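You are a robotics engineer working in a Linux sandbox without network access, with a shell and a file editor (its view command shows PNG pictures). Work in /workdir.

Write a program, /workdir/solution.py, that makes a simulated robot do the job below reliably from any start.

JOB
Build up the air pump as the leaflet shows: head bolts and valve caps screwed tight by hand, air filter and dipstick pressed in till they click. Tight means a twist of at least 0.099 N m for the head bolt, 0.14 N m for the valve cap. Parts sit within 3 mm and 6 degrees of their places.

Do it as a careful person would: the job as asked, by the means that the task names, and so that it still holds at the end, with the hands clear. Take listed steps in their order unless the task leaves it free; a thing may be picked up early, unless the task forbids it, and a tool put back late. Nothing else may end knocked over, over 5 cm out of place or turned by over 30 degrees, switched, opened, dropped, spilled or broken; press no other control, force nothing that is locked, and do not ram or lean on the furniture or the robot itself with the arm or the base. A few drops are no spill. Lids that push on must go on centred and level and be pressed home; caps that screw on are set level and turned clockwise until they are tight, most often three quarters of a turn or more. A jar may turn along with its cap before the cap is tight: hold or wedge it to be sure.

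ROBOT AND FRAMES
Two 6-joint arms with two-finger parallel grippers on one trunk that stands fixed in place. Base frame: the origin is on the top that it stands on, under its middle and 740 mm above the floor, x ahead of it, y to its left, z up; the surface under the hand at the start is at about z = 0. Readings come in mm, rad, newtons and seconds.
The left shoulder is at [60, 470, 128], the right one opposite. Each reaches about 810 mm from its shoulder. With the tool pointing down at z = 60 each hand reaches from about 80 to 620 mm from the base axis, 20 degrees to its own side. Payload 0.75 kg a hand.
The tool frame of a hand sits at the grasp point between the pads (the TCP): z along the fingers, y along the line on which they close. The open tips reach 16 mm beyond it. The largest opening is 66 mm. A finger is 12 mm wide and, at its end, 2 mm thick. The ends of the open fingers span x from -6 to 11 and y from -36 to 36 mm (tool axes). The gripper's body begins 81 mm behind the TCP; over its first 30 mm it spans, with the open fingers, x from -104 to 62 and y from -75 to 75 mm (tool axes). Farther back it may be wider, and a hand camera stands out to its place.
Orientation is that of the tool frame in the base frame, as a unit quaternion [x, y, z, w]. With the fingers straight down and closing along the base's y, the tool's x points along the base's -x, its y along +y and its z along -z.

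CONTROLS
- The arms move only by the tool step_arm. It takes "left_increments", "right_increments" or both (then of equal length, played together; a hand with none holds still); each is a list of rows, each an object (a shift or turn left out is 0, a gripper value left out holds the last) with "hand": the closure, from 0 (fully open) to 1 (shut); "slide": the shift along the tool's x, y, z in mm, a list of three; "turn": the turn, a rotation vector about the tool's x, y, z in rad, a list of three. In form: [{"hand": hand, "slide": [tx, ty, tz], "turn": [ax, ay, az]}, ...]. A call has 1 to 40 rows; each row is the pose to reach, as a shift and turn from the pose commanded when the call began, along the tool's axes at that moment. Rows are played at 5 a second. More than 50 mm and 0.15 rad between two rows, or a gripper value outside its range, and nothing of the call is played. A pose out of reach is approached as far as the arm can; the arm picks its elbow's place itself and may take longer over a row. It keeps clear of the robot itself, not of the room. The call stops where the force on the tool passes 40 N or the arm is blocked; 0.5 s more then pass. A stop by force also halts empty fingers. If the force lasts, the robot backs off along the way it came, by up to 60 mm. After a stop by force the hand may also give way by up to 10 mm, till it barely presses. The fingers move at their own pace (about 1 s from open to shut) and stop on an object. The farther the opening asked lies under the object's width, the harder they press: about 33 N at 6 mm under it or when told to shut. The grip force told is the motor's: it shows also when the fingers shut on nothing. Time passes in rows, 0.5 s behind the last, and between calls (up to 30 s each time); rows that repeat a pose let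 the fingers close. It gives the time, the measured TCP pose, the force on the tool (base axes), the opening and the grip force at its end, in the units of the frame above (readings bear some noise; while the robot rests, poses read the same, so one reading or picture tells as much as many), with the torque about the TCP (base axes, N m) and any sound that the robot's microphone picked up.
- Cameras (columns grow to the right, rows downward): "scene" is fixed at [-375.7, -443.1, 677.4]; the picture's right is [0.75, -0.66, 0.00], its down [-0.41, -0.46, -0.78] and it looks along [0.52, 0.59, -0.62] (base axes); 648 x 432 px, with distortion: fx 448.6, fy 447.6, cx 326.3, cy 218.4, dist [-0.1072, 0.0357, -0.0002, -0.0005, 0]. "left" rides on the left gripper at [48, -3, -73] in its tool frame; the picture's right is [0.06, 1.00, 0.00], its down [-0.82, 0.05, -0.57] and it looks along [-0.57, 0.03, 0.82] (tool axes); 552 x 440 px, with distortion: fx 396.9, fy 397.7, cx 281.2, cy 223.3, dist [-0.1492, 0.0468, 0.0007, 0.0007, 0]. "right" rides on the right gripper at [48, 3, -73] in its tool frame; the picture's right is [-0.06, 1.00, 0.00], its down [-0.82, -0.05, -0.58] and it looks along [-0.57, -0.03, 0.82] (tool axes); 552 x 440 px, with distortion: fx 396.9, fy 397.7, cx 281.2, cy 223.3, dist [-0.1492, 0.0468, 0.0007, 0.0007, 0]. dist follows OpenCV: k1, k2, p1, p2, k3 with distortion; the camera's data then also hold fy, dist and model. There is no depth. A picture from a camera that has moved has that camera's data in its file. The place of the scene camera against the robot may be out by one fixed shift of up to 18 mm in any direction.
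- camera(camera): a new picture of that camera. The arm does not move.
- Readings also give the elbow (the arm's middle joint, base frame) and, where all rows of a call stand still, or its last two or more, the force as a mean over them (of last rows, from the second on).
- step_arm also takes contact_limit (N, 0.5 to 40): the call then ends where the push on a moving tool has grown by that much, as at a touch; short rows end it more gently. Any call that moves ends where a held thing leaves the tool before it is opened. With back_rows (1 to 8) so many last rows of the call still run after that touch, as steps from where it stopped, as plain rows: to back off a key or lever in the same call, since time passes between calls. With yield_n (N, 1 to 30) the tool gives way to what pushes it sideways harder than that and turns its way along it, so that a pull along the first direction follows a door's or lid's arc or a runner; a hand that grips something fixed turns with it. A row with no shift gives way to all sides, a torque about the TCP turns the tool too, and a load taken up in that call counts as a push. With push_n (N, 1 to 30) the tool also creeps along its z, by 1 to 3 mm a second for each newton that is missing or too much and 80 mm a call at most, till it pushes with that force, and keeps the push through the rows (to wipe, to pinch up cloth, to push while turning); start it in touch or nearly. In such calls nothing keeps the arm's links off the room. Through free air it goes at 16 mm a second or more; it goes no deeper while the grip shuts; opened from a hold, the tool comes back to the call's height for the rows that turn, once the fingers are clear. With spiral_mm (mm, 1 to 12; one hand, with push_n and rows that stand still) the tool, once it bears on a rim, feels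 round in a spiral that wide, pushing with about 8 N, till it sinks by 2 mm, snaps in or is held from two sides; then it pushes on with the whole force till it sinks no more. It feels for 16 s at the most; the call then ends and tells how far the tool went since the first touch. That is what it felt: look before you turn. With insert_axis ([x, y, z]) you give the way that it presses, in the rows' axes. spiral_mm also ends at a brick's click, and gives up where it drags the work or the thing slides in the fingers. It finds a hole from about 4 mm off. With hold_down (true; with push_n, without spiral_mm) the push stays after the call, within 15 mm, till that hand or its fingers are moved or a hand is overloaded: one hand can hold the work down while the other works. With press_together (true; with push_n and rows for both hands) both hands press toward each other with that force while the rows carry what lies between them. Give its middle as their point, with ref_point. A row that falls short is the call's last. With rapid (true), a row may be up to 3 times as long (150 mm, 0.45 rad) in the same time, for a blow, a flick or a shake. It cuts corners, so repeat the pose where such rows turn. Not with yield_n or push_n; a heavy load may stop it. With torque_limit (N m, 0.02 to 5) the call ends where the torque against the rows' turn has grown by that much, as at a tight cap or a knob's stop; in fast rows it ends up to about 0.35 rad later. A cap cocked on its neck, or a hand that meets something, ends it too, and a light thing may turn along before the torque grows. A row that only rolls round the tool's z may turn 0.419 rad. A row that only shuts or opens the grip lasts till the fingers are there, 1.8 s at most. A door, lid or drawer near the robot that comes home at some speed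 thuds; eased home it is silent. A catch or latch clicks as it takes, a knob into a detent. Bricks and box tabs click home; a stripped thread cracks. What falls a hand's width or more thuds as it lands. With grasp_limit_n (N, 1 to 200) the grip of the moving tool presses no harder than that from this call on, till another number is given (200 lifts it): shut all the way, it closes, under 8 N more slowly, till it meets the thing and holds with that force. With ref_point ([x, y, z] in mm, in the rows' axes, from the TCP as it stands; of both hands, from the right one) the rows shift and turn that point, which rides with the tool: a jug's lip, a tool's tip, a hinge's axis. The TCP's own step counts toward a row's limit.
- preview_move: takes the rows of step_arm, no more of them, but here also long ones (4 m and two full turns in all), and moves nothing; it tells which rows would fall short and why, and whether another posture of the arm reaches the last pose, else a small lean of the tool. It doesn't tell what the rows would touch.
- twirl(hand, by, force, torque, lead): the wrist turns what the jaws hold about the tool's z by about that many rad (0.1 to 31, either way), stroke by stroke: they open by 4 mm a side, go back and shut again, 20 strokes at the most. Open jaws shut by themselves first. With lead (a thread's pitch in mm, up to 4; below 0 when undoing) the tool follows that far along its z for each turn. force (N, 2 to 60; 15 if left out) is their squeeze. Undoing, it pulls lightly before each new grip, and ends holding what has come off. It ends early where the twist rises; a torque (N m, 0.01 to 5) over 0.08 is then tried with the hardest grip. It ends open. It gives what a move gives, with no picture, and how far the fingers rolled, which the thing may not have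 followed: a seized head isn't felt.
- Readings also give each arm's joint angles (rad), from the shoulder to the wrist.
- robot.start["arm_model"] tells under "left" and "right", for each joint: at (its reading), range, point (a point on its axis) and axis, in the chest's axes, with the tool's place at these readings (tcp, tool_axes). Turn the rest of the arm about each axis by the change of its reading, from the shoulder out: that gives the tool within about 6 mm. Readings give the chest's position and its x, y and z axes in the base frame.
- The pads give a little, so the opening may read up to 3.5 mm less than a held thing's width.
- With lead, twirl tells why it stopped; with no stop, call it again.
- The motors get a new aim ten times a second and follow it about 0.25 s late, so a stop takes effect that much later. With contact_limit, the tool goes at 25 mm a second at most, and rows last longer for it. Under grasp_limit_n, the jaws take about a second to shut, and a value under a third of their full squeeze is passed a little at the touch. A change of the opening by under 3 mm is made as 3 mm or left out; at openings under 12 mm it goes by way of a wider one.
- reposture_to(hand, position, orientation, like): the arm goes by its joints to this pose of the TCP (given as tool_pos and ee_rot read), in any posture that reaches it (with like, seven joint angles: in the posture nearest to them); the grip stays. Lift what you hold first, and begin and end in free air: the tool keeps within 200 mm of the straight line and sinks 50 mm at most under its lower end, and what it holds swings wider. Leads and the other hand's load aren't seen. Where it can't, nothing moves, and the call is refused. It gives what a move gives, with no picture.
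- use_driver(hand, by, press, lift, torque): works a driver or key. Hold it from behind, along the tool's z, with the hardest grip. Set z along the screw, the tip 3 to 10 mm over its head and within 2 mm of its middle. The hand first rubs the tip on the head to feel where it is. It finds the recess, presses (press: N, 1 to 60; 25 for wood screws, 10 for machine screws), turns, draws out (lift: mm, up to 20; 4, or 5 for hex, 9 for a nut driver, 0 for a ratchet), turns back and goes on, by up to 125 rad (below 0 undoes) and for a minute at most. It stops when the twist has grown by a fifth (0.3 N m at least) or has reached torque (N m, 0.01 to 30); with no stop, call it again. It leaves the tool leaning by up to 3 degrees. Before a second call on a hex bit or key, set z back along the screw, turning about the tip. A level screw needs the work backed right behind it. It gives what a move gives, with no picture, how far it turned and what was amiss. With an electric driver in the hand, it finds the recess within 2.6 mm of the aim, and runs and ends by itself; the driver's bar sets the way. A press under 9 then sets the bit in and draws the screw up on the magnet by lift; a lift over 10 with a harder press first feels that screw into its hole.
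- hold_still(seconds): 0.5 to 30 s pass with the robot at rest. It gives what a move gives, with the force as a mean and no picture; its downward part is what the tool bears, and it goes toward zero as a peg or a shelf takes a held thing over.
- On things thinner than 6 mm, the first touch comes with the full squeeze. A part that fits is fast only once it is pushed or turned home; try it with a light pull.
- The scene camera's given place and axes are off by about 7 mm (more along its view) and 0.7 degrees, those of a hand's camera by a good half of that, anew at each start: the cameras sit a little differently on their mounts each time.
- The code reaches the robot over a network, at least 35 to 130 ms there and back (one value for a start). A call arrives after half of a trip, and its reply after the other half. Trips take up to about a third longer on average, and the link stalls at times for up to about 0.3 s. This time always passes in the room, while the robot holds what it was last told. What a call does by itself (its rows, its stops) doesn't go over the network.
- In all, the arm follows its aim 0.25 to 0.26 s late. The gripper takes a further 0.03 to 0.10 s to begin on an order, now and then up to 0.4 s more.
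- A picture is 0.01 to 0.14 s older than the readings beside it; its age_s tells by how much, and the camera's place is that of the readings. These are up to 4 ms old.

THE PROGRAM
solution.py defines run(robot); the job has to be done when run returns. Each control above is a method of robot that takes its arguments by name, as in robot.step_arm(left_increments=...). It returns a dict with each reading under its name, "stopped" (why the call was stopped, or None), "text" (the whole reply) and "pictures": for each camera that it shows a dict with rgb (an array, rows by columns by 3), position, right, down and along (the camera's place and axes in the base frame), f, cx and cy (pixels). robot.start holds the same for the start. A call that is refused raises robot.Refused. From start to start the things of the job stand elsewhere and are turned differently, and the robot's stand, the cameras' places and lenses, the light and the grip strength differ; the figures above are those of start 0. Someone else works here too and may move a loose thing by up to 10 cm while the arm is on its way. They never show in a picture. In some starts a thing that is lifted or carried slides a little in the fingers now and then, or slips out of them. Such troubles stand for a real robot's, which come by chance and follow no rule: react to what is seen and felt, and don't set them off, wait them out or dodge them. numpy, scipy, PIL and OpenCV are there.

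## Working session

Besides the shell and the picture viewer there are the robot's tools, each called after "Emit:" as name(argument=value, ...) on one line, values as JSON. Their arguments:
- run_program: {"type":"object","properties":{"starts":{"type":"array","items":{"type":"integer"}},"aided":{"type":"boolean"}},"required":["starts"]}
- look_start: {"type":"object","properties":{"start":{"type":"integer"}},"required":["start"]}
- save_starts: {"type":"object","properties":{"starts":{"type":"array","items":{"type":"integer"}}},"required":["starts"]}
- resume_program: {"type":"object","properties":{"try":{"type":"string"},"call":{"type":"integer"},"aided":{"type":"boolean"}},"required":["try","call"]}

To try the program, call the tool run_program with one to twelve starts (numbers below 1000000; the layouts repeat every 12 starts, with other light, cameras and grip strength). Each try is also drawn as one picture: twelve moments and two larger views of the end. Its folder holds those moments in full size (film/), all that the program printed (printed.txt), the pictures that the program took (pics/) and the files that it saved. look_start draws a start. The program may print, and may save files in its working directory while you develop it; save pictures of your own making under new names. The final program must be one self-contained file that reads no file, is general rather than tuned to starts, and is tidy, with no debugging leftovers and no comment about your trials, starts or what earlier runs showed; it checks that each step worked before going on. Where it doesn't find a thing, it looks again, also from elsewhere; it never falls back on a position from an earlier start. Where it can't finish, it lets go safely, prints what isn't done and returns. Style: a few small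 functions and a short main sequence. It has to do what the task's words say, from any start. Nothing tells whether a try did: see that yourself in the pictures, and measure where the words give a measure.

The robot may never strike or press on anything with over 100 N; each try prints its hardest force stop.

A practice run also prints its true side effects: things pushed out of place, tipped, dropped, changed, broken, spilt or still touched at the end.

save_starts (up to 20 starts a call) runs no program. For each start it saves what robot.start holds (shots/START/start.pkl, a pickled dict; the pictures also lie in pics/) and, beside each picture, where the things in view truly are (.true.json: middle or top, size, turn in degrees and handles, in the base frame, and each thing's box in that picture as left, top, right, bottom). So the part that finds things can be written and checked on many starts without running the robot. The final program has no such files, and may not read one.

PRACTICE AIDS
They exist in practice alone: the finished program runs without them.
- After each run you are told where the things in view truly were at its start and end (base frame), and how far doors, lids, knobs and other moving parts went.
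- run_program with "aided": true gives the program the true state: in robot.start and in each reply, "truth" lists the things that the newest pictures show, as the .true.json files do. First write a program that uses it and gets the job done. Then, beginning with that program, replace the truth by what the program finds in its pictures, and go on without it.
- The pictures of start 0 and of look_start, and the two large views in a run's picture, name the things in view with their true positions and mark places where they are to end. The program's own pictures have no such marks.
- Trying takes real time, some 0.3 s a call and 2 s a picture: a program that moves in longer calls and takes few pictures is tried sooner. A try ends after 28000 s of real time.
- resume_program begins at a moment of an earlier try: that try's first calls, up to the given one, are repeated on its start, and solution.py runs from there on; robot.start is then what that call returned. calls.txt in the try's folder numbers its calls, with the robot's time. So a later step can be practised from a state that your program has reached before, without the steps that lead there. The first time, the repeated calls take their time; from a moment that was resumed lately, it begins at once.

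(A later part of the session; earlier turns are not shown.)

Emit:
run_program(starts=[24,25,26,27,28,29,30,31,32,33,34,35], aided=false)

```text
start 24: the program ran to its end; ended at 960 s after 836 calls; force stops 0; side effects: ac bolt1 is still touched; picture: runs/042_start24/film.png
truly, at the start (base frame, mm): piston middle [0.0, 104.0, 17.0], turned -96.0 degrees; piston pin middle [25.0, -100.0, 21.0], turned 1.0 degrees; cylinder barrel middle [24.0, 270.0, 28.0], turned -77.0 degrees; cylinder head middle [148.0, 226.0, 14.0], turned -98.0 degrees; brass valve middle [27.0, -173.0, 7.0], turned -67.0 degrees; valve spring middle [75.0, -56.0, 8.0], turned -68.0 degrees; brass valve middle [103.0, -141.0, 7.0], turned -115.0 degrees; valve spring middle [48.0, -248.0, 8.0], turned -115.0 degrees; head bolt middle [210.0, -131.0, 57.0], turned -90.0 degrees; head bolt middle [210.0, -167.0, 57.0], turned -90.0 degrees; head bolt middle [210.0, -203.0, 57.0], turned -90.0 degrees; head bolt middle [210.0, -239.0, 57.0], turned -90.0 degrees; valve cap middle [244.0, -33.0, 11.0], turned -55.0 degrees; valve cap middle [120.0, -198.0, 11.0], turned -68.0 degrees; air filter middle [220.0, 336.0, 50.0], turned -90.0 degrees; dipstick middle [220.0, 274.0, 26.0], turned -90.0 degrees
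truly, at the end (base frame, mm): cylinder barrel middle [155.0, 57.0, 86.0], turned -89.0 degrees; cylinder head middle [156.0, 57.0, 122.0], turned -89.0 degrees; brass valve middle [27.0, -173.0, 7.0], turned -67.0 degrees; valve spring middle [75.0, -56.0, 8.0], turned -68.0 degrees; brass valve middle [103.0, -141.0, 7.0], turned -115.0 degrees; valve spring middle [48.0, -248.0, 8.0], turned -115.0 degrees; head bolt middle [177.0, 80.0, 106.0], turned 90.0 degrees; head bolt middle [177.0, 36.0, 203.0], turned -69.0 degrees; head bolt middle [133.0, 79.0, 106.0], turned -149.0 degrees; head bolt middle [134.0, 35.0, 106.0], turned -49.0 degrees; valve cap middle [244.0, -33.0, 11.0], turned -55.0 degrees; valve cap middle [120.0, -198.0, 11.0], turned -68.0 degrees; air filter middle [220.0, 336.0, 50.0], turned -90.0 degrees; dipstick middle [220.0, 274.0, 26.0], turned -90.0 degrees; crankcase middle [147.0, 58.0, 46.0], turned -89.0 degrees; leaflet middle [430.0, 133.0, 133.0], turned -85.0 degrees
[827] set_bolt: the right hand finds no clear way
[829] set_bolt: the right arm is at the end of its reach
[830] set_bolt: the right arm is at the end of its reach
[831] set_bolt: the right arm is at the end of its reach
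[832] set_bolt: the right arm is at the end of its reach
[833] set_bolt: the right arm is at the end of its reach
[834] set_bolt: the right arm is at the end of its reach
[835] set_bolt: the right arm is at the end of its reach
[836] Not done: set_bolt, screw_bolt, screw_bolt, screw_bolt, screw_bolt, fit_valve, fit_valve, fit_spring, fit_spring, set_cap, set_cap, screw_cap, screw_cap, fit_filter, fit_dipstick

start 25: the program ran to its end; ended at 2241 s after 1830 calls; force stops 0; side effects: none; picture: runs/042_start25/film.png
truly, at the start (base frame, mm): piston middle [42.0, 112.0, 17.0], turned -60.0 degrees; piston pin middle [25.0, -100.0, 21.0], turned 1.0 degrees; cylinder barrel middle [12.0, 293.0, 28.0], turned -80.0 degrees; cylinder head middle [134.0, 206.0, 14.0], turned -96.0 degrees; brass valve middle [138.0, -248.0, 7.0], turned -97.0 degrees; valve spring middle [145.0, -107.0, 8.0], turned -125.0 degrees; brass valve middle [-7.0, -262.0, 7.0], turned -84.0 degrees; valve spring middle [-9.0, -183.0, 8.0], turned -92.0 degrees; head bolt middle [210.0, -131.0, 57.0], turned -90.0 degrees; head bolt middle [210.0, -167.0, 57.0], turned -90.0 degrees; head bolt middle [210.0, -203.0, 57.0], turned -90.0 degrees; head bolt middle [210.0, -239.0, 57.0], turned -90.0 degrees; valve cap middle [98.0, -99.0, 11.0], turned -107.0 degrees; valve cap middle [245.0, -46.0, 11.0], turned -88.0 degrees; air filter middle [220.0, 336.0, 50.0], turned -90.0 degrees; dipstick middle [220.0, 274.0, 26.0], turned -90.0 degrees
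truly, at the end (base frame, mm): cylinder barrel middle [156.0, 50.0, 86.0], turned -90.0 degrees; cylinder head middle [156.0, 50.0, 122.0], turned -90.0 degrees; head bolt middle [134.0, 72.0, 98.0], turned 70.0 degrees; head bolt middle [178.0, 28.0, 98.0], turned -129.0 degrees; head bolt middle [134.0, 28.0, 98.0], turned -50.0 degrees; valve cap middle [156.0, 98.0, 140.0], turned -117.0 degrees; valve cap middle [156.0, 2.0, 140.0], turned -64.0 degrees; air filter middle [156.0, 50.0, 148.0], turned -135.0 degrees; dipstick middle [109.0, 50.0, 34.0], turned -40.0 degrees; silicone spray can middle [543.0, 495.0, 100.0], turned -84.0 degrees; wood block middle [542.0, -428.0, 20.0], turned -87.0 degrees; grease tin middle [545.0, -300.0, 30.0], turned -85.0 degrees; crankcase middle [148.0, 50.0, 46.0], turned -90.0 degrees; carton middle [543.0, 613.0, 20.0], turned -87.0 degrees
[1830] The pump is built up.

start 26: the program ran to its end; ended at 733 s after 583 calls; force stops 0; side effects: none; picture: runs/042_start26/film.png
truly, at the start (base frame, mm): piston middle [-1.0, 138.0, 17.0], turned -125.0 degrees; cylinder barrel middle [15.0, 258.0, 28.0], turned -60.0 degrees; cylinder head middle [123.0, 240.0, 14.0], turned -83.0 degrees; brass valve middle [-12.0, -78.0, 7.0], turned -104.0 degrees; brass valve middle [94.0, -87.0, 7.0], turned -104.0 degrees; valve spring middle [-29.0, -154.0, 8.0], turned -87.0 degrees; head bolt middle [210.0, -131.0, 57.0], turned -90.0 degrees; head bolt middle [210.0, -167.0, 57.0], turned -90.0 degrees; head bolt middle [210.0, -203.0, 57.0], turned -90.0 degrees; head bolt middle [210.0, -239.0, 57.0], turned -90.0 degrees; valve cap middle [164.0, -50.0, 11.0], turned -107.0 degrees;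 valve cap middle [141.0, -201.0, 11.0], turned -111.0 degrees; air filter middle [220.0, 336.0, 50.0], turned -90.0 degrees; dipstick middle [220.0, 274.0, 26.0], turned -90.0 degrees; wood block middle [542.0, -428.0, 20.0], turned -87.0 degrees; grease tin middle [545.0, -300.0, 30.0], turned -85.0 degrees
truly, at the end (base frame, mm): cylinder barrel middle [156.0, 61.0, 86.0], turned -89.0 degrees; cylinder head middle [156.0, 61.0, 122.0], turned -89.0 degrees; brass valve middle [-12.0, -78.0, 7.0], turned -104.0 degrees; valve spring middle [16.0, -180.0, 8.0], turned -72.0 degrees; brass valve middle [94.0, -87.0, 7.0], turned -104.0 degrees; valve spring middle [-29.0, -154.0, 8.0], turned -87.0 degrees; head bolt middle [210.0, -131.0, 57.0], turned -90.0 degrees; head bolt middle [210.0, -167.0, 57.0], turned -90.0 degrees; head bolt middle [210.0, -203.0, 57.0], turned -90.0 degrees; head bolt middle [210.0, -239.0, 57.0], turned -90.0 degrees; valve cap middle [164.0, -50.0, 11.0], turned -107.0 degrees; valve cap middle [141.0, -201.0, 11.0], turned -111.0 degrees; air filter middle [220.0, 336.0, 50.0], turned -90.0 degrees; dipstick middle [220.0, 274.0, 26.0], turned -90.0 degrees; silicone spray can middle [543.0, 495.0, 100.0], turned -84.0 degrees; wood block middle [542.0, -428.0, 20.0], turned -87.0 degrees
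[497] set_bolt: the head bolt lay awkwardly
[509] set_bolt: the head bolt lay awkwardly
[521] set_bolt: the head bolt lay awkwardly
[533] set_bolt: the head bolt lay awkwardly
[545] set_bolt: the head bolt lay awkwardly
[557] set_bolt: the head bolt lay awkwardly
[569] set_bolt: the head bolt lay awkwardly
[581] set_bolt: the head bolt lay awkwardly
[583] Not done: set_bolt, set_bolt, set_bolt, set_bolt, screw_bolt, screw_bolt, screw_bolt, screw_bolt, fit_valve, fit_valve, fit_spring, fit_spring, set_cap, set_cap, screw_cap, screw_cap, fit_filter, fit_dipstick

start 27: the program ran to its end; ended at 2398 s after 1928 calls; force stops 0; side effects: none; picture: runs/042_start27/film.png
truly, at the start (base frame, mm): piston middle [12.0, 99.0, 17.0], turned -102.0 degrees; piston pin middle [25.0, -100.0, 21.0], turned 1.0 degrees; cylinder barrel middle [12.0, 280.0, 28.0], turned -105.0 degrees; cylinder head middle [133.0, 206.0, 14.0], turned -83.0 degrees; brass valve middle [-15.0, -128.0, 7.0], turned -74.0 degrees; valve spring middle [25.0, -186.0, 8.0], turned -105.0 degrees; brass valve middle [126.0, -284.0, 7.0], turned -114.0 degrees; valve spring middle [92.0, -97.0, 8.0], turned -107.0 degrees; head bolt middle [210.0, -131.0, 57.0], turned -90.0 degrees; head bolt middle [210.0, -167.0, 57.0], turned -90.0 degrees; head bolt middle [210.0, -203.0, 57.0], turned -90.0 degrees; head bolt middle [210.0, -239.0, 57.0], turned -90.0 degrees; valve cap middle [246.0, -27.0, 11.0], turned -97.0 degrees; valve cap middle [156.0, -151.0, 11.0], turned -87.0 degrees; air filter middle [220.0, 336.0, 50.0], turned -90.0 degrees; dipstick middle [220.0, 274.0, 26.0], turned -90.0 degrees
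truly, at the end (base frame, mm): cylinder barrel middle [155.0, 52.0, 86.0], turned -89.0 degrees; cylinder head middle [155.0, 53.0, 122.0], turned -90.0 degrees; head bolt middle [134.0, 30.0, 98.0], turned -73.0 degrees; head bolt middle [133.0, 74.0, 98.0], turned 96.0 degrees; head bolt middle [178.0, 30.0, 98.0], turned -74.0 degrees; valve cap middle [156.0, 5.0, 140.0], turned -105.0 degrees; valve cap middle [155.0, 101.0, 140.0], turned -55.0 degrees; air filter middle [155.0, 53.0, 148.0], turned -133.0 degrees; dipstick middle [109.0, 52.0, 34.0], turned -29.0 degrees; silicone spray can middle [543.0, 495.0, 100.0], turned -84.0 degrees; wood block middle [542.0, -428.0, 20.0], turned -87.0 degrees; grease tin middle [545.0, -300.0, 30.0], turned -85.0 degrees; crankcase middle [148.0, 53.0, 46.0], turned -89.0 degrees
[1928] The pump is built up.

start 28: the program ran to its end; ended at 2612 s after 2053 calls; force stops 0; side effects: none; picture: runs/042_start28/film.png
truly, at the start (base frame, mm): piston middle [13.0, 221.0, 17.0], turned -71.0 degrees; piston pin middle [25.0, -100.0, 21.0], turned 1.0 degrees; cylinder barrel middle [25.0, 309.0, 28.0], turned -107.0 degrees; cylinder head middle [109.0, 264.0, 14.0], turned -91.0 degrees; brass valve middle [-17.0, -173.0, 7.0], turned -64.0 degrees; valve spring middle [-36.0, -74.0, 8.0], turned -71.0 degrees; brass valve middle [127.0, -260.0, 7.0], turned -71.0 degrees; valve spring middle [31.0, -226.0, 8.0], turned -65.0 degrees; head bolt middle [210.0, -131.0, 57.0], turned -90.0 degrees; head bolt middle [210.0, -167.0, 57.0], turned -90.0 degrees; head bolt middle [210.0, -203.0, 57.0], turned -90.0 degrees; head bolt middle [210.0, -239.0, 57.0], turned -90.0 degrees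; valve cap middle [203.0, -52.0, 11.0], turned -75.0 degrees; valve cap middle [147.0, -129.0, 11.0], turned -100.0 degrees; air filter middle [220.0, 336.0, 50.0], turned -90.0 degrees; dipstick middle [220.0, 274.0, 26.0], turned -90.0 degrees
truly, at the end (base frame, mm): cylinder barrel middle [153.0, 55.0, 86.0], turned -92.0 degrees; cylinder head middle [153.0, 55.0, 122.0], turned -91.0 degrees; head bolt middle [130.0, 34.0, 98.0], turned -25.0 degrees; head bolt middle [132.0, 78.0, 98.0], turned 69.0 degrees; head bolt middle [174.0, 32.0, 98.0], turned -87.0 degrees; valve cap middle [152.0, 7.0, 140.0], turned 9.0 degrees; valve cap middle [155.0, 103.0, 140.0], turned -94.0 degrees; air filter middle [153.0, 55.0, 148.0], turned -137.0 degrees; dipstick middle [106.0, 57.0, 34.0], turned -40.0 degrees; silicone spray can middle [543.0, 495.0, 100.0], turned -84.0 degrees; wood block middle [542.0, -428.0, 20.0], turned -87.0 degrees; grease tin middle [545.0, -300.0, 30.0], turned -85.0 degrees; crankcase middle [145.0, 56.0, 46.0], turned -92.0 degrees; carton middle [543.0, 613.0, 20.0], turned -87.0 degrees
[1423] fit_spring: the valve spring lay awkwardly
[2053] The pump is built up.

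start 29: the program ran to its end; ended at 2479 s after 2036 calls; force stops 0; side effects: none; picture: runs/042_start29/film.png
truly, at the start (base frame, mm): piston middle [35.0, 173.0, 17.0], turned -91.0 degrees; piston pin middle [25.0, -100.0, 21.0], turned 1.0 degrees; cylinder barrel middle [12.0, 263.0, 28.0], turned -75.0 degrees; cylinder head middle [118.0, 221.0, 14.0], turned -95.0 degrees; brass valve middle [-49.0, -113.0, 7.0], turned -124.0 degrees; valve spring middle [27.0, -192.0, 8.0], turned -75.0 degrees; brass valve middle [104.0, -244.0, 7.0], turned -72.0 degrees; valve spring middle [137.0, -281.0, 8.0], turned -103.0 degrees; head bolt middle [210.0, -131.0, 57.0], turned -90.0 degrees; head bolt middle [210.0, -167.0, 57.0], turned -90.0 degrees; head bolt middle [210.0, -203.0, 57.0], turned -90.0 degrees; head bolt middle [210.0, -239.0, 57.0], turned -90.0 degrees; valve cap middle [255.0, -46.0, 11.0], turned -115.0 degrees; valve cap middle [152.0, -86.0, 11.0], turned -98.0 degrees; air filter middle [220.0, 336.0, 50.0], turned -90.0 degrees; dipstick middle [220.0, 274.0, 26.0], turned -90.0 degrees
truly, at the end (base frame, mm): cylinder barrel middle [155.0, 50.0, 86.0], turned -91.0 degrees; cylinder head middle [155.0, 50.0, 122.0], turned -91.0 degrees; head bolt middle [133.0, 72.0, 98.0], turned 70.0 degrees; head bolt middle [133.0, 28.0, 98.0], turned -70.0 degrees; head bolt middle [177.0, 28.0, 98.0], turned -24.0 degrees; head bolt middle [177.0, 72.0, 98.0], turned 128.0 degrees; valve cap middle [154.0, 2.0, 140.0], turned -75.0 degrees; valve cap middle [156.0, 98.0, 140.0], turned -93.0 degrees; air filter middle [155.0, 50.0, 148.0], turned -136.0 degrees; dipstick middle [108.0, 50.0, 34.0],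 turned -39.0 degrees; silicone spray can middle [543.0, 495.0, 100.0], turned -84.0 degrees; wood block middle [542.0, -428.0, 20.0], turned -87.0 degrees; grease tin middle [545.0, -300.0, 30.0], turned -85.0 degrees; leaflet middle [446.0, 98.0, 133.0], turned -85.0 degrees; crankcase middle [147.0, 51.0, 46.0], turned -90.0 degrees; carton middle [543.0, 613.0, 20.0], turned -87.0 degrees
[1277] fit_valve: the valve lay awkwardly
[1302] fit_valve: the valve is not where it was
[2036] The pump is built up.

start 30: the program ran to its end; ended at 2300 s after 1838 calls; force stops 0; side effects: none; picture: runs/042_start30/film.png
truly, at the start (base frame, mm): piston middle [25.0, 89.0, 17.0], turned -109.0 degrees; piston pin middle [25.0, -100.0, 21.0], turned 1.0 degrees; cylinder barrel middle [-28.0, 274.0, 28.0], turned -83.0 degrees; cylinder head middle [146.0, 224.0, 14.0], turned -96.0 degrees; brass valve middle [55.0, -139.0, 7.0], turned -101.0 degrees; valve spring middle [69.0, -100.0, 8.0], turned -118.0 degrees; brass valve middle [131.0, -248.0, 7.0], turned -123.0 degrees; valve spring middle [-39.0, -188.0, 8.0], turned -107.0 degrees; head bolt middle [210.0, -131.0, 57.0], turned -90.0 degrees; head bolt middle [210.0, -167.0, 57.0], turned -90.0 degrees; head bolt middle [210.0, -203.0, 57.0], turned -90.0 degrees; head bolt middle [210.0, -239.0, 57.0], turned -90.0 degrees; valve cap middle [112.0, -103.0, 11.0], turned -95.0 degrees; valve cap middle [107.0, -192.0, 11.0], turned -102.0 degrees; air filter middle [220.0, 336.0, 50.0], turned -90.0 degrees; dipstick middle [220.0, 274.0, 26.0], turned -90.0 degrees
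truly, at the end (base frame, mm): cylinder barrel middle [154.0, 52.0, 86.0], turned -91.0 degrees; cylinder head middle [154.0, 52.0, 122.0], turned -91.0 degrees; head bolt middle [175.0, 30.0, 98.0], turned -75.0 degrees; head bolt middle [131.0, 31.0, 98.0], turned -111.0 degrees; head bolt middle [132.0, 75.0, 98.0], turned 86.0 degrees; valve cap middle [155.0, 100.0, 140.0], turned -90.0 degrees; valve cap middle [153.0, 4.0, 140.0], turned -96.0 degrees; air filter middle [154.0, 52.0, 148.0], turned -136.0 degrees; dipstick middle [107.0, 53.0, 34.0], turned -42.0 degrees; silicone spray can middle [543.0, 495.0, 100.0], turned -84.0 degrees; wood block middle [542.0, -428.0, 20.0], turned -87.0 degrees; grease tin middle [545.0, -300.0, 30.0], turned -85.0 degrees; crankcase middle [146.0, 53.0, 46.0], turned -91.0 degrees; carton middle [543.0, 613.0, 20.0], turned -87.0 degrees
[1838] The pump is built up.

start 31: the program ran to its end; ended at 982 s after 884 calls; force stops 0; side effects: ac bolt0 is still touched; picture: runs/042_start31/film.png
truly, at the start (base frame, mm): piston middle [35.0, 137.0, 17.0], turned -90.0 degrees; piston pin middle [25.0, -100.0, 21.0], turned 1.0 degrees; cylinder barrel middle [18.0, 247.0, 28.0], turned -91.0 degrees; cylinder head middle [148.0, 238.0, 14.0], turned -94.0 degrees; brass valve middle [8.0, -162.0, 7.0], turned -101.0 degrees; valve spring middle [32.0, -210.0, 8.0], turned -92.0 degrees; brass valve middle [108.0, -304.0, 7.0], turned -124.0 degrees; valve spring middle [-12.0, -234.0, 8.0], turned -93.0 degrees; head bolt middle [210.0, -131.0, 57.0], turned -90.0 degrees; head bolt middle [210.0, -167.0, 57.0], turned -90.0 degrees; head bolt middle [210.0, -203.0, 57.0], turned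 -90.0 degrees; head bolt middle [210.0, -239.0, 57.0], turned -90.0 degrees; valve cap middle [154.0, -67.0, 11.0], turned -52.0 degrees; valve cap middle [139.0, -161.0, 11.0], turned -78.0 degrees; air filter middle [220.0, 336.0, 50.0], turned -90.0 degrees; dipstick middle [220.0, 274.0, 26.0], turned -90.0 degrees
truly, at the end (base frame, mm): cylinder barrel middle [155.0, 49.0, 86.0], turned -90.0 degrees; cylinder head middle [155.0, 49.0, 122.0], turned -91.0 degrees; brass valve middle [8.0, -162.0, 7.0], turned -101.0 degrees; valve spring middle [32.0, -210.0, 8.0], turned -92.0 degrees; brass valve middle [108.0, -304.0, 7.0], turned -124.0 degrees; valve spring middle [-12.0, -234.0, 8.0], turned -93.0 degrees; head bolt middle [135.0, 29.0, 216.0], turned -31.0 degrees; head bolt middle [177.0, 71.0, 106.0], turned 62.0 degrees; head bolt middle [210.0, -203.0, 57.0], turned -90.0 degrees; head bolt middle [210.0, -239.0, 57.0], turned -90.0 degrees; valve cap middle [154.0, -67.0, 11.0], turned -52.0 degrees; valve cap middle [139.0, -161.0, 11.0], turned -78.0 degrees; air filter middle [220.0, 336.0, 50.0], turned -90.0 degrees; dipstick middle [220.0, 274.0, 26.0], turned -90.0 degrees; crankcase middle [147.0, 50.0, 46.0], turned -90.0 degrees; leaflet middle [382.0, 19.0, 133.0], turned -79.0 degrees
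[145] fit_piston: the piston's bore does not show
[163] fit_piston: the piston is not where it was
[873] set_bolt: the head bolt does not go in
[877] set_bolt: the right arm is at the end of its reach
[878] set_bolt: the right arm is at the end of its reach
[879] set_bolt: the right arm is at the end of its reach
[880] set_bolt: the right arm is at the end of its reach
[881] set_bolt: the right arm is at the end of its reach
[882] set_bolt: the right arm is at the end of its reach
[883] set_bolt: the right arm is at the end of its reach
[884] Not done: set_bolt, set_bolt, set_bolt, screw_bolt, screw_bolt, screw_bolt, screw_bolt, fit_valve, fit_valve, fit_spring, fit_spring, set_cap, set_cap, screw_cap, screw_cap, fit_filter, fit_dipstick

start 32: the program ran to its end; ended at 650 s after 571 calls; force stops 0; side effects: none; picture: runs/042_start32/film.png
truly, at the start (base frame, mm): piston middle [43.0, 136.0, 17.0], turned -105.0 degrees; piston pin middle [25.0, -100.0, 21.0], turned 1.0 degrees; cylinder barrel middle [42.0, 276.0, 28.0], turned -84.0 degrees; cylinder head middle [137.0, 233.0, 14.0], turned -94.0 degrees; brass valve middle [-37.0, -109.0, 7.0], turned -93.0 degrees; valve spring middle [88.0, -169.0, 8.0], turned -88.0 degrees; brass valve middle [8.0, -152.0, 7.0], turned -118.0 degrees; valve spring middle [45.0, -237.0, 8.0], turned -61.0 degrees; head bolt middle [210.0, -131.0, 57.0], turned -90.0 degrees; head bolt middle [210.0, -167.0, 57.0], turned -90.0 degrees; head bolt middle [210.0, -203.0, 57.0], turned -90.0 degrees; head bolt middle [210.0, -239.0, 57.0], turned -90.0 degrees; valve cap middle [123.0, -127.0, 11.0], turned -74.0 degrees; valve cap middle [116.0, -221.0, 11.0], turned -91.0 degrees; air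 filter middle [220.0, 336.0, 50.0], turned -90.0 degrees; dipstick middle [220.0, 274.0, 26.0], turned -90.0 degrees
truly, at the end (base frame, mm): piston middle [155.0, 50.0, 82.0], turned -90.0 degrees; piston pin middle [6.0, -140.0, 5.0], turned -80.0 degrees; cylinder barrel middle [42.0, 276.0, 28.0], turned -84.0 degrees; cylinder head middle [137.0, 233.0, 14.0], turned -94.0 degrees; brass valve middle [-37.0, -109.0, 7.0], turned -93.0 degrees; valve spring middle [88.0, -169.0, 8.0], turned -88.0 degrees; brass valve middle [7.0, -153.0, 7.0], turned -120.0 degrees; valve spring middle [45.0, -237.0, 8.0], turned -61.0 degrees; head bolt middle [210.0, -131.0, 57.0], turned -90.0 degrees; head bolt middle [210.0, -167.0, 57.0], turned -90.0 degrees; head bolt middle [210.0, -203.0, 57.0], turned -90.0 degrees; head bolt middle [210.0, -239.0, 57.0], turned -90.0 degrees; valve cap middle [123.0, -127.0, 11.0], turned -74.0 degrees; valve cap middle [116.0, -221.0, 11.0], turned -91.0 degrees; air filter middle [220.0, 336.0, 50.0], turned -90.0 degrees; dipstick middle [220.0, 274.0, 26.0], turned -90.0 degrees
[243] start_pin: the piston pin has slipped out
[346] start_pin: the fingers do not get to the piston pin
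[382] start_pin: the fingers do not get to the piston pin
[419] start_pin: the fingers do not get to the piston pin
[455] start_pin: the fingers do not get to the piston pin
[492] start_pin: the fingers do not get to the piston pin
[528] start_pin: the fingers do not get to the piston pin
[565] start_pin: the fingers do not get to the piston pin
[571] Not done: start_pin, push_pin, fit_barrel, fit_head, set_bolt, set_bolt, set_bolt, set_bolt, screw_bolt, screw_bolt, screw_bolt, screw_bolt, fit_valve, fit_valve, fit_spring, fit_spring, set_cap, set_cap, screw_cap, screw_cap, fit_filter, fit_dipstick

start 33: the program ran to its end; ended at 2429 s after 2006 calls; force stops 0; side effects: none; picture: runs/042_start33/film.png
truly, at the start (base frame, mm): piston middle [17.0, 156.0, 17.0], turned -62.0 degrees; piston pin middle [25.0, -100.0, 21.0], turned 1.0 degrees; cylinder barrel middle [33.0, 245.0, 28.0], turned -95.0 degrees; cylinder head middle [123.0, 259.0, 14.0], turned -85.0 degrees; brass valve middle [103.0, -210.0, 7.0], turned -86.0 degrees; valve spring middle [83.0, -144.0, 8.0], turned -106.0 degrees; brass valve middle [123.0, -302.0, 7.0], turned -87.0 degrees; valve spring middle [17.0, -227.0, 8.0], turned -83.0 degrees; head bolt middle [210.0, -131.0, 57.0], turned -90.0 degrees; head bolt middle [210.0, -167.0, 57.0], turned -90.0 degrees; head bolt middle [210.0, -203.0, 57.0], turned -90.0 degrees; head bolt middle [210.0, -239.0, 57.0], turned -90.0 degrees; valve cap middle [168.0, -50.0, 11.0], turned -102.0 degrees; valve cap middle [75.0, -84.0, 11.0], turned -106.0 degrees; air filter middle [220.0, 336.0, 50.0], turned -90.0 degrees; dipstick middle [220.0, 274.0, 26.0], turned -90.0 degrees
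truly, at the end (base frame, mm): cylinder barrel middle [155.0, 52.0, 86.0], turned -89.0 degrees; cylinder head middle [155.0, 52.0, 122.0], turned -89.0 degrees; head bolt middle [177.0, 31.0, 98.0], turned -73.0 degrees; head bolt middle [133.0, 30.0, 98.0], turned -30.0 degrees; head bolt middle [133.0, 74.0, 98.0], turned 88.0 degrees; valve cap middle [155.0, 100.0, 140.0], turned -91.0 degrees; valve cap middle [156.0, 4.0, 140.0], turned -109.0 degrees; air filter middle [155.0, 52.0, 148.0], turned -134.0 degrees; dipstick middle [108.0, 52.0, 34.0], turned -37.0 degrees; silicone spray can middle [543.0, 495.0, 100.0], turned -84.0 degrees; wood block middle [542.0, -428.0, 20.0], turned -87.0 degrees; grease tin middle [545.0, -300.0, 30.0], turned -85.0 degrees; crankcase middle [147.0, 53.0, 46.0], turned -90.0 degrees; carton middle [543.0, 613.0, 20.0], turned -87.0 degrees
[145] fit_piston: the piston's bore does not show
[163] fit_piston: the piston is not where it was
[2006] The pump is built up.

start 34: the program ran to its end; ended at 2382 s after 1875 calls; force stops 0; side effects: none; picture: runs/042_start34/film.png
truly, at the start (base frame, mm): piston middle [17.0, 200.0, 17.0], turned -59.0 degrees; piston pin middle [25.0, -100.0, 21.0], turned 1.0 degrees; cylinder barrel middle [12.0, 298.0, 28.0], turned -59.0 degrees; cylinder head middle [123.0, 209.0, 14.0], turned -96.0 degrees; brass valve middle [62.0, -54.0, 7.0], turned -82.0 degrees; valve spring middle [-20.0, -118.0, 8.0], turned -128.0 degrees; brass valve middle [134.0, -251.0, 7.0], turned -102.0 degrees; valve spring middle [34.0, -253.0, 8.0], turned -94.0 degrees; head bolt middle [210.0, -131.0, 57.0], turned -90.0 degrees; head bolt middle [210.0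, -167.0, 57.0], turned -90.0 degrees; head bolt middle [210.0, -203.0, 57.0], turned -90.0 degrees; head bolt middle [210.0, -239.0, 57.0], turned -90.0 degrees; valve cap middle [91.0, -112.0, 11.0], turned -90.0 degrees; valve cap middle [144.0, -117.0, 11.0], turned -68.0 degrees; air filter middle [220.0, 336.0, 50.0], turned -90.0 degrees; dipstick middle [220.0, 274.0, 26.0], turned -90.0 degrees
truly, at the end (base frame, mm): cylinder barrel middle [156.0, 51.0, 86.0], turned -90.0 degrees; cylinder head middle [156.0, 51.0, 122.0], turned -90.0 degrees; head bolt middle [133.0, 29.0, 98.0], turned -31.0 degrees; head bolt middle [177.0, 29.0, 98.0], turned -88.0 degrees; head bolt middle [133.0, 73.0, 98.0], turned -155.0 degrees; head bolt middle [177.0, 73.0, 98.0], turned 74.0 degrees; valve cap middle [156.0, 3.0, 140.0], turned -91.0 degrees; valve cap middle [155.0, 99.0, 140.0], turned -58.0 degrees; air filter middle [156.0, 51.0, 148.0], turned -135.0 degrees; dipstick middle [108.0, 51.0, 34.0], turned -40.0 degrees; silicone spray can middle [543.0, 495.0, 100.0], turned -84.0 degrees; wood block middle [542.0, -428.0, 20.0], turned -87.0 degrees; grease tin middle [545.0, -300.0, 30.0], turned -85.0 degrees; leaflet middle [426.0, 76.0, 133.0], turned -89.0 degrees; crankcase middle [147.0, 51.0, 46.0], turned -90.0 degrees; carton middle [543.0, 613.0, 20.0], turned -87.0 degrees
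[1875] The pump is built up.

start 35: the program ran to its end; ended at 2479 s after 2178 calls; force stops 0; side effects: none; picture: runs/042_start35/film.png
truly, at the start (base frame, mm): piston middle [24.0, 106.0, 17.0], turned -114.0 degrees; piston pin middle [25.0, -200.0, 21.0], turned 1.0 degrees; cylinder barrel middle [125.0, 235.0, 28.0], turned -61.0 degrees; cylinder head middle [132.0, 112.0, 14.0], turned -98.0 degrees; brass valve middle [-6.0, -265.0, 7.0], turned -57.0 degrees; valve spring middle [-51.0, -257.0, 8.0], turned -102.0 degrees; brass valve middle [56.0, -235.0, 7.0], turned -114.0 degrees; valve spring middle [12.0, -342.0, 8.0], turned -73.0 degrees; head bolt middle [210.0, -231.0, 57.0], turned -90.0 degrees; head bolt middle [210.0, -267.0, 57.0], turned -90.0 degrees; head bolt middle [210.0, -303.0, 57.0], turned -90.0 degrees; head bolt middle [210.0, -339.0, 57.0], turned -90.0 degrees; valve cap middle [119.0, -204.0, 11.0], turned -81.0 degrees; valve cap middle [145.0, -288.0, 11.0], turned -89.0 degrees; air filter middle [220.0, 236.0, 50.0], turned -90.0 degrees; dipstick middle [220.0, 174.0, 26.0], turned -90.0 degrees
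truly, at the end (base frame, mm): cylinder barrel middle [154.0, -54.0, 86.0], turned -90.0 degrees; cylinder head middle [154.0, -54.0, 122.0], turned -90.0 degrees; head bolt middle [176.0, -76.0, 98.0], turned -95.0 degrees; head bolt middle [132.0, -32.0, 98.0], turned -74.0 degrees; head bolt middle [132.0, -76.0, 98.0], turned -50.0 degrees; valve cap middle [154.0, -6.0, 140.0], turned -96.0 degrees; valve cap middle [153.0, -102.0, 140.0], turned -63.0 degrees; air filter middle [154.0, -54.0, 148.0], turned -120.0 degrees; dipstick middle [107.0, -54.0, 34.0], turned -29.0 degrees; silicone spray can middle [543.0, 395.0, 100.0], turned -84.0 degrees; grease tin middle [545.0, -400.0, 30.0], turned -85.0 degrees; carton middle [543.0, 513.0, 20.0], turned -87.0 degrees; wood block middle [542.0, -528.0, 20.0], turned -87.0 degrees; crankcase middle [146.0, -54.0, 46.0], turned -90.0 degrees; leaflet middle [396.0, -30.0, 133.0], turned -102.0 degrees
[1446] fit_spring: the fingers do not get to the valve spring
[1657] fit_spring: the valve spring lay awkwardly
[2178] The pump is built up.
```

```bash
cd /workdir; for r in 24 26 31; do echo "## $r"; grep "CHOICE\|=== step [3-9]\|PRINT\|SITS" runs/042_start$r/log.txt | awk -F'[][]' '$2>=300' | cut -c1-130 | head -24; done; awk -F'[][]' '$2>=790 && $2<=830' runs/042_start24/log.txt | grep -v "track loose [^c]\|track on" | cut -c1-170
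```

```text
## 24
[319] SITS piston pin True [0.18 0.02 0.06] 0.1
[340] === step 3 fit_barrel () clock 404 real 525 cpu 65
[355] CHOICE left ['15.0/23/0', '15.0/23/0', '13.9/-12/0', '15.0/-12/0']
[429] SITS barrel True [ 0.04 -0.19 -0.12] 0.0
[429] === step 4 fit_head () clock 497 real 621 cpu 71
[437] CHOICE left ['15.0/-27/0', '15.0/-27/0', '4.2/-12/0', '15.0/-12/0']
[489] SITS head True [ 0.43  0.04 -0.29] 0.0
[489] === step 5 set_bolt ((22, 22),) clock 557 real 687 cpu 76
[499] CHOICE right ['12.0/-6/14', '15.0/-6/14', '6.4/163/14', '15.0/164/14']
[574] SITS head bolt True [-0.09 -0.06 -0.10] 0.1
[574] === step 6 set_bolt ((-22, -22),) clock 652 real 832 cpu 82
[586] CHOICE right ['8.7/3/4', '15.0/3/4', '8.4/19/4', '15.0/17/4']
[663] SITS head bolt True [ 0.08 -0.02  0.03] 0.2
[663] === step 7 set_bolt ((-22, 22),) clock 748 real 964 cpu 88
[671] CHOICE right ['13.6/-119/14', '15.0/-118/14', '8.6/158/14', '15.0/157/14']
[742] SITS head bolt True [ 0.10 -0.05 -0.03] 0.1
[742] === step 8 set_bolt ((22, -22),) clock 853 real 1113 cpu 101
[753] CHOICE right ['15.0/-3/4', '15.0/-3/4', '8.3/4/4', '15.0/6/4']
[827] PRINT set_bolt: the right hand finds no clear way
[829] PRINT set_bolt: the right arm is at the end of its reach
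[830] PRINT set_bolt: the right arm is at the end of its reach
[831] PRINT set_bolt: the right arm is at the end of its reach
[832] PRINT set_bolt: the right arm is at the end of its reach
[833] PRINT set_bolt: the right arm is at the end of its reach
## 26
[317] SITS piston pin True [-0.16 -0.00 -0.04] 0.3
[338] === step 3 fit_barrel () clock 410 real 536 cpu 67
[353] CHOICE left ['15.0/42/0', '15.0/42/0', '13.8/-12/0', '15.0/-12/0']
[420] SITS barrel True [0.08 0.02 0.06] 0.1
[420] === step 4 fit_head () clock 503 real 631 cpu 72
[429] CHOICE left ['15.0/-8/0', '15.0/-8/0', '4.1/-12/0', '15.0/-12/0']
[489] SITS head True [ 0.24  0.01 -0.00] 0.0
[489] === step 5 set_bolt ((22, 22),) clock 573 real 708 cpu 77
[495] NOCHOICE right 432
[497] NOCHOICE left 432
[497] PRINT set_bolt: the head bolt lay awkwardly
[507] NOCHOICE right 432
[509] NOCHOICE left 432
[509] PRINT set_bolt: the head bolt lay awkwardly
[519] NOCHOICE right 432
[521] NOCHOICE left 432
[521] PRINT set_bolt: the head bolt lay awkwardly
[531] NOCHOICE right 432
[533] NOCHOICE left 432
[533] PRINT set_bolt: the head bolt lay awkwardly
[543] NOCHOICE right 432
[545] NOCHOICE left 432
[545] PRINT set_bolt: the head bolt lay awkwardly
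[555] NOCHOICE right 432
## 31
[314] SITS piston True [-0.43 -0.11  0.35] 0.3
[332] CHOICE right ['15.0/-6/30', '15.0/-7/30', '5.3/10/30', '15.0/12/30']
[396] SITS piston pin True [-1.04  0.09 -0.49] 0.7
[417] === step 3 fit_barrel () clock 496 real 591 cpu 88
[432] CHOICE left ['15.0/11/0', '15.0/11/0', '13.6/-12/0', '15.0/-12/0']
[499] SITS barrel True [-0.28 -0.15  0.03] 0.2
[499] === step 4 fit_head () clock 583 real 676 cpu 94
[507] CHOICE left ['8.1/-24/0', '15.0/-24/0', '4.2/-12/0', '15.0/-12/0']
[560] SITS head True [-0.18 -0.56  0.10] 0.0
[560] === step 5 set_bolt ((22, 22),) clock 643 real 755 cpu 99
[570] CHOICE right ['5.0/-4/14', '15.0/-4/14', '6.4/161/14', '15.0/163/14']
[705] SITS head bolt True [ 0.18  0.91 -0.11] 0.6
[705] === step 6 set_bolt ((-22, -22),) clock 796 real 997 cpu 110
[717] CHOICE right ['15.0/-7/0', '15.0/-7/0', '9.9/37/0', '15.0/36/0']
[873] PRINT set_bolt: the head bolt does not go in
[877] PRINT set_bolt: the right arm is at the end of its reach
[878] PRINT set_bolt: the right arm is at the end of its reach
[879] PRINT set_bolt: the right arm is at the end of its reach
[880] PRINT set_bolt: the right arm is at the end of its reach
[881] PRINT set_bolt: the right arm is at the end of its reach
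[882] PRINT set_bolt: the right arm is at the end of its reach
[883] PRINT set_bolt: the right arm is at the end of its reach
[884] PRINT Not done: set_bolt, set_bolt, set_bolt, screw_bolt, screw_bolt, screw_bolt, screw_bolt, fit_valve, fit_valve, fit_spri
[790] r 1 head bolt [ 22.73 -22.06 130.46] z [-0.04  0.15] yaw 81 lag [ 1.43 -1.17  0.07] F [ 0.00  2.00 -2.00] M 0.01 w 12.0 27.0
[791] r 3 head bolt [ 22.26 -21.80 127.90] z [ 0.02 -0.11] yaw 81 lag [ 0.27  0.18 -0.40] F [ 2.00 10.00  4.00] M -0.02 w 12.0 27.0
[792] r 3 head bolt [ 22.61 -21.95 125.20] z [0.04 0.05] yaw 81 lag [-0.14  0.22 -0.70] F [ 3.00 11.00  3.00] M -0.02 w 12.0 26.7
[793] r 3 head bolt [ 22.00 -22.54 122.91] z [0.14 0.12] yaw 81 lag [ 0.24  0.77 -1.41] F [ 2.00 12.00  3.00] M -0.01 w 12.0 27.4
[794] r 3 head bolt [ 22.05 -21.79 118.31] z [0.17 0.28] yaw 81 lag [ 0.12 -0.07  0.20] F [ 2.00 11.00  2.00] M 0.01 w 12.0 27.5
[795] r 3 head bolt [ 22.17 -23.16 116.42] z [0.17 0.27] yaw 80 lag [-0.14  1.23 -0.90] F [3.00 9.00 2.00] M 0.01 w 12.0 26.7
[796] r 3 head bolt [ 22.71 -22.70 112.61] z [-0.00  0.12] yaw 80 lag [-0.54  1.45 -0.10] F [ 3.00 11.00  3.00] M 0.02 w 12.0 27.1
[797] r 3 head bolt [ 22.69 -22.25 112.23] z [0.07 0.03] yaw 80 lag [-0.70  1.39 -2.70] F [1.00 8.00 3.00] M 0.02 w 12.0 27.0
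[798] r 3 head bolt [ 22.89 -21.27 108.74] z [ 0.06 -0.13] yaw 80 lag [-1.00  0.75 -2.20] F [ 2.00 10.00  2.00] M 0.01 w 12.0 26.6
[799] r 3 head bolt [ 23.06 -21.56 104.32] z [0.01 0.12] yaw 80 lag [-1.30  0.49 -0.80] F [ 2.00 10.00  2.00] M -0.03 w 12.0 26.9
[800] r 3 head bolt [ 22.96 -22.52 102.13] z [-0.08  0.04] yaw 81 lag [-1.37  1.43 -1.60] F [ 3.00 11.00  2.00] M -0.02 w 12.0 26.5
[801] r 3 head bolt [ 22.94 -22.20  98.53] z [-0.08  0.04] yaw 81 lag [-1.53  1.30 -1.00] F [ 3.00 10.00  3.00] M -0.00 w 12.0 27.3
[802] r 3 head bolt [ 22.38 -22.77  95.04] z [-0.07  0.04] yaw 81 lag [-1.17  1.95 -0.51] F [2.00 9.00 2.00] M -0.02 w 12.0 26.9
[803] r 3 head bolt [ 22.05 -22.26  95.27] z [ 0.07 -0.14] yaw 81 lag [-1.02  2.07 -3.71] F [ 1.00  4.00 -0.00] M -0.02 w 12.0 27.5
[804] r 3 head bolt [ 22.25 -22.56  86.95] z [0.12 0.18] yaw 81 lag [-1.33  2.04  1.59] F [ 0.00  1.00 -1.00] M 0.05 w 12.0 27.4
[805] r 3 head bolt [ 22.96 -21.70  90.06] z [ 0.00 -0.06] yaw 81 lag [-1.90  1.63 -4.51] F [-0.00  3.00 -0.00] M -0.01 w 12.0 26.8
[806] r 3 head bolt [ 22.94 -21.63  84.65] z [-0.06  0.03] yaw 80 lag [-2.01  1.46 -2.12] F [4.00 9.00 1.00] M 0.04 w 12.0 27.2
[807] r 3 head bolt [ 22.71 -21.81  81.55] z [-0.06  0.03] yaw 80 lag [-1.97  1.58 -2.02] F [ 1.00 10.00  2.00] M 0.02 w 12.0 27.2
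[808] r 3 head bolt [ 22.42 -22.11  77.56] z [0.04 0.10] yaw 80 lag [-1.90  1.81 -1.02] F [ 2.00 10.00  2.00] M 0.01 w 12.0 27.1
[809] r 3 head bolt [ 22.16 -22.10  76.86] z [0.03 0.10] yaw 81 lag [-1.63  1.82 -3.32] F [2.00 8.00 2.00] M -0.01 w 12.0 27.3
[810] r 3 head bolt [ 22.16 -22.34  72.85] z [-0.04  0.19] yaw 81 lag [-1.54  1.93 -2.32] F [3.00 9.00 2.00] M -0.00 w 12.0 27.1
[811] r 3 head bolt [ 22.45 -21.98  70.47] z [0.03 0.10] yaw 81 lag [-1.90  1.68 -2.92] F [2.00 8.00 1.00] M -0.02 w 12.0 27.0
[812] r 3 head bolt [ 22.79 -21.56  67.76] z [-0.06  0.02] yaw 81 lag [-2.11  1.40 -3.22] F [2.00 7.00 1.00] M -0.00 w 12.0 26.7
[813] r 3 head bolt [ 22.38 -21.20  67.18] z [ 0.01 -0.07] yaw 81 lag [-1.88  1.06 -5.62] F [2.00 7.00 2.00] M -0.03 w 12.0 27.5
[814] r 3 head bolt [ 22.59 -21.00  66.48] z [ 0.01 -0.07] yaw 81 lag [-2.08  0.56 -7.93] F [1.00 5.00 1.00] M 0.03 w 12.0 26.8
[815] r 1 head bolt [ 22.60 -21.00  66.58] z [ 0.01 -0.07] yaw 81 lag [ 0.00  0.00 -0.10] F [ 0.00  1.00 -3.00] M -0.00 w 12.0 27.0
[816]   track held head bolt 0.67 moved [ 0.02 -0.05  0.13] at [ 9.10 -0.13 93.99] r[  88.05 -153.45   -2.60]
[816]   track loose crankcase 0.67 moved [-0.27 -0.14  0.08] at [156.06  56.86   0.05] r[ 0.13 -0.06  1.00]
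[817] r 3 head bolt [ 22.80 -22.36  75.91] z [0.18 0.02] yaw 81 lag [-0.87  0.54  0.50] F [-2.00 -5.00 -4.00] M 0.02 w 12.0 26.9
[818] r 3 head bolt [ 22.53 -23.10  88.23] z [0.15 0.02] yaw 81 lag [-0.79  1.31 -1.80] F [-0.00 -8.00 -3.00] M -0.03 w 12.0 27.0
[819] r 3 head bolt [ 23.03 -22.05  98.84] z [ 0.05 -0.05] yaw 81 lag [-1.19  0.82 -2.41] F [-2.00 -8.00 -4.00] M 0.02 w 12.0 27.1
[820] r 3 head bolt [ 23.61 -21.78 107.54] z [-0.12 -0.18] yaw 81 lag [-1.75  0.83 -1.11] F [-2.00 -8.00 -3.00] M 0.01 w 12.0 26.8
[821] r 3 head bolt [ 23.81 -21.95 118.66] z [-0.15 -0.18] yaw 81 lag [-2.34  1.11 -2.22] F [-2.00 -8.00 -4.00] M 0.02 w 12.0 27.7
[822] r 3 head bolt [ 23.39 -22.20 126.36] z [-0.18 -0.17] yaw 81 lag [-2.43  1.51 -2.31] F [-2.00 -9.00 -4.00] M 0.03 w 12.0 27.4
[823] r 3 head bolt [ 22.69 -22.27 131.25] z [-0.06  0.39] yaw 81 lag [-2.14  0.81 -2.68] F [-2.00 -9.00 -5.00] M 0.05 w 12.0 26.5
[824] r 3 head bolt [ 22.84 -22.19 133.35] z [-0.07  0.39] yaw 81 lag [-2.20  0.55 -1.77] F [-2.00 -9.00 -5.00] M -0.01 w 12.0 27.1
[825] r 3 head bolt [ 22.03 -21.20 134.28] z [0.07 0.21] yaw 81 lag [-1.64 -0.32  0.34] F [1.00 4.00 2.00] M -0.02 w 12.0 27.5
[826] r 3 head bolt [ 21.75 -21.71 136.88] z [0.06 0.22] yaw 81 lag [-1.27 -0.21  0.74] F [-2.00 -7.00 -5.00] M -0.00 w 12.0 26.5
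[827] r 1 head bolt [ 22.11 -21.86 139.39] z [0.03 0.06] yaw 81 lag [-1.34  0.12 -0.74] F [-2.00 -9.00 -4.00] M -0.03 w 12.0 26.9
[827] PRINT set_bolt: the right hand finds no clear way
[828] r 1 head bolt [ 22.03 -21.57 139.99] z [0.03 0.06] yaw 81 lag [ 0.10 -0.30 -0.60] F [-2.00 -6.00 -4.00] M -0.01 w 12.0 27.2
[829] r 3 head bolt [ 22.54 -21.46 150.80] z [ 0.02 -0.02] yaw 81 lag [-0.30 -0.10 -0.80] F [-2.00 -8.00 -4.00] M 0.01 w 12.0 26.9
[829] PRINT set_bolt: the right arm is at the end of its reach
[830] r 1 head bolt [ 22.55 -21.46 150.90] z [ 0.02 -0.02] yaw 81 lag [ 0.00  0.00 -0.10] F [-3.00 -9.00 -5.00] M -0.03 w 12.0 26.7
[830] PRINT set_bolt: the right arm is at the end of its reach
```

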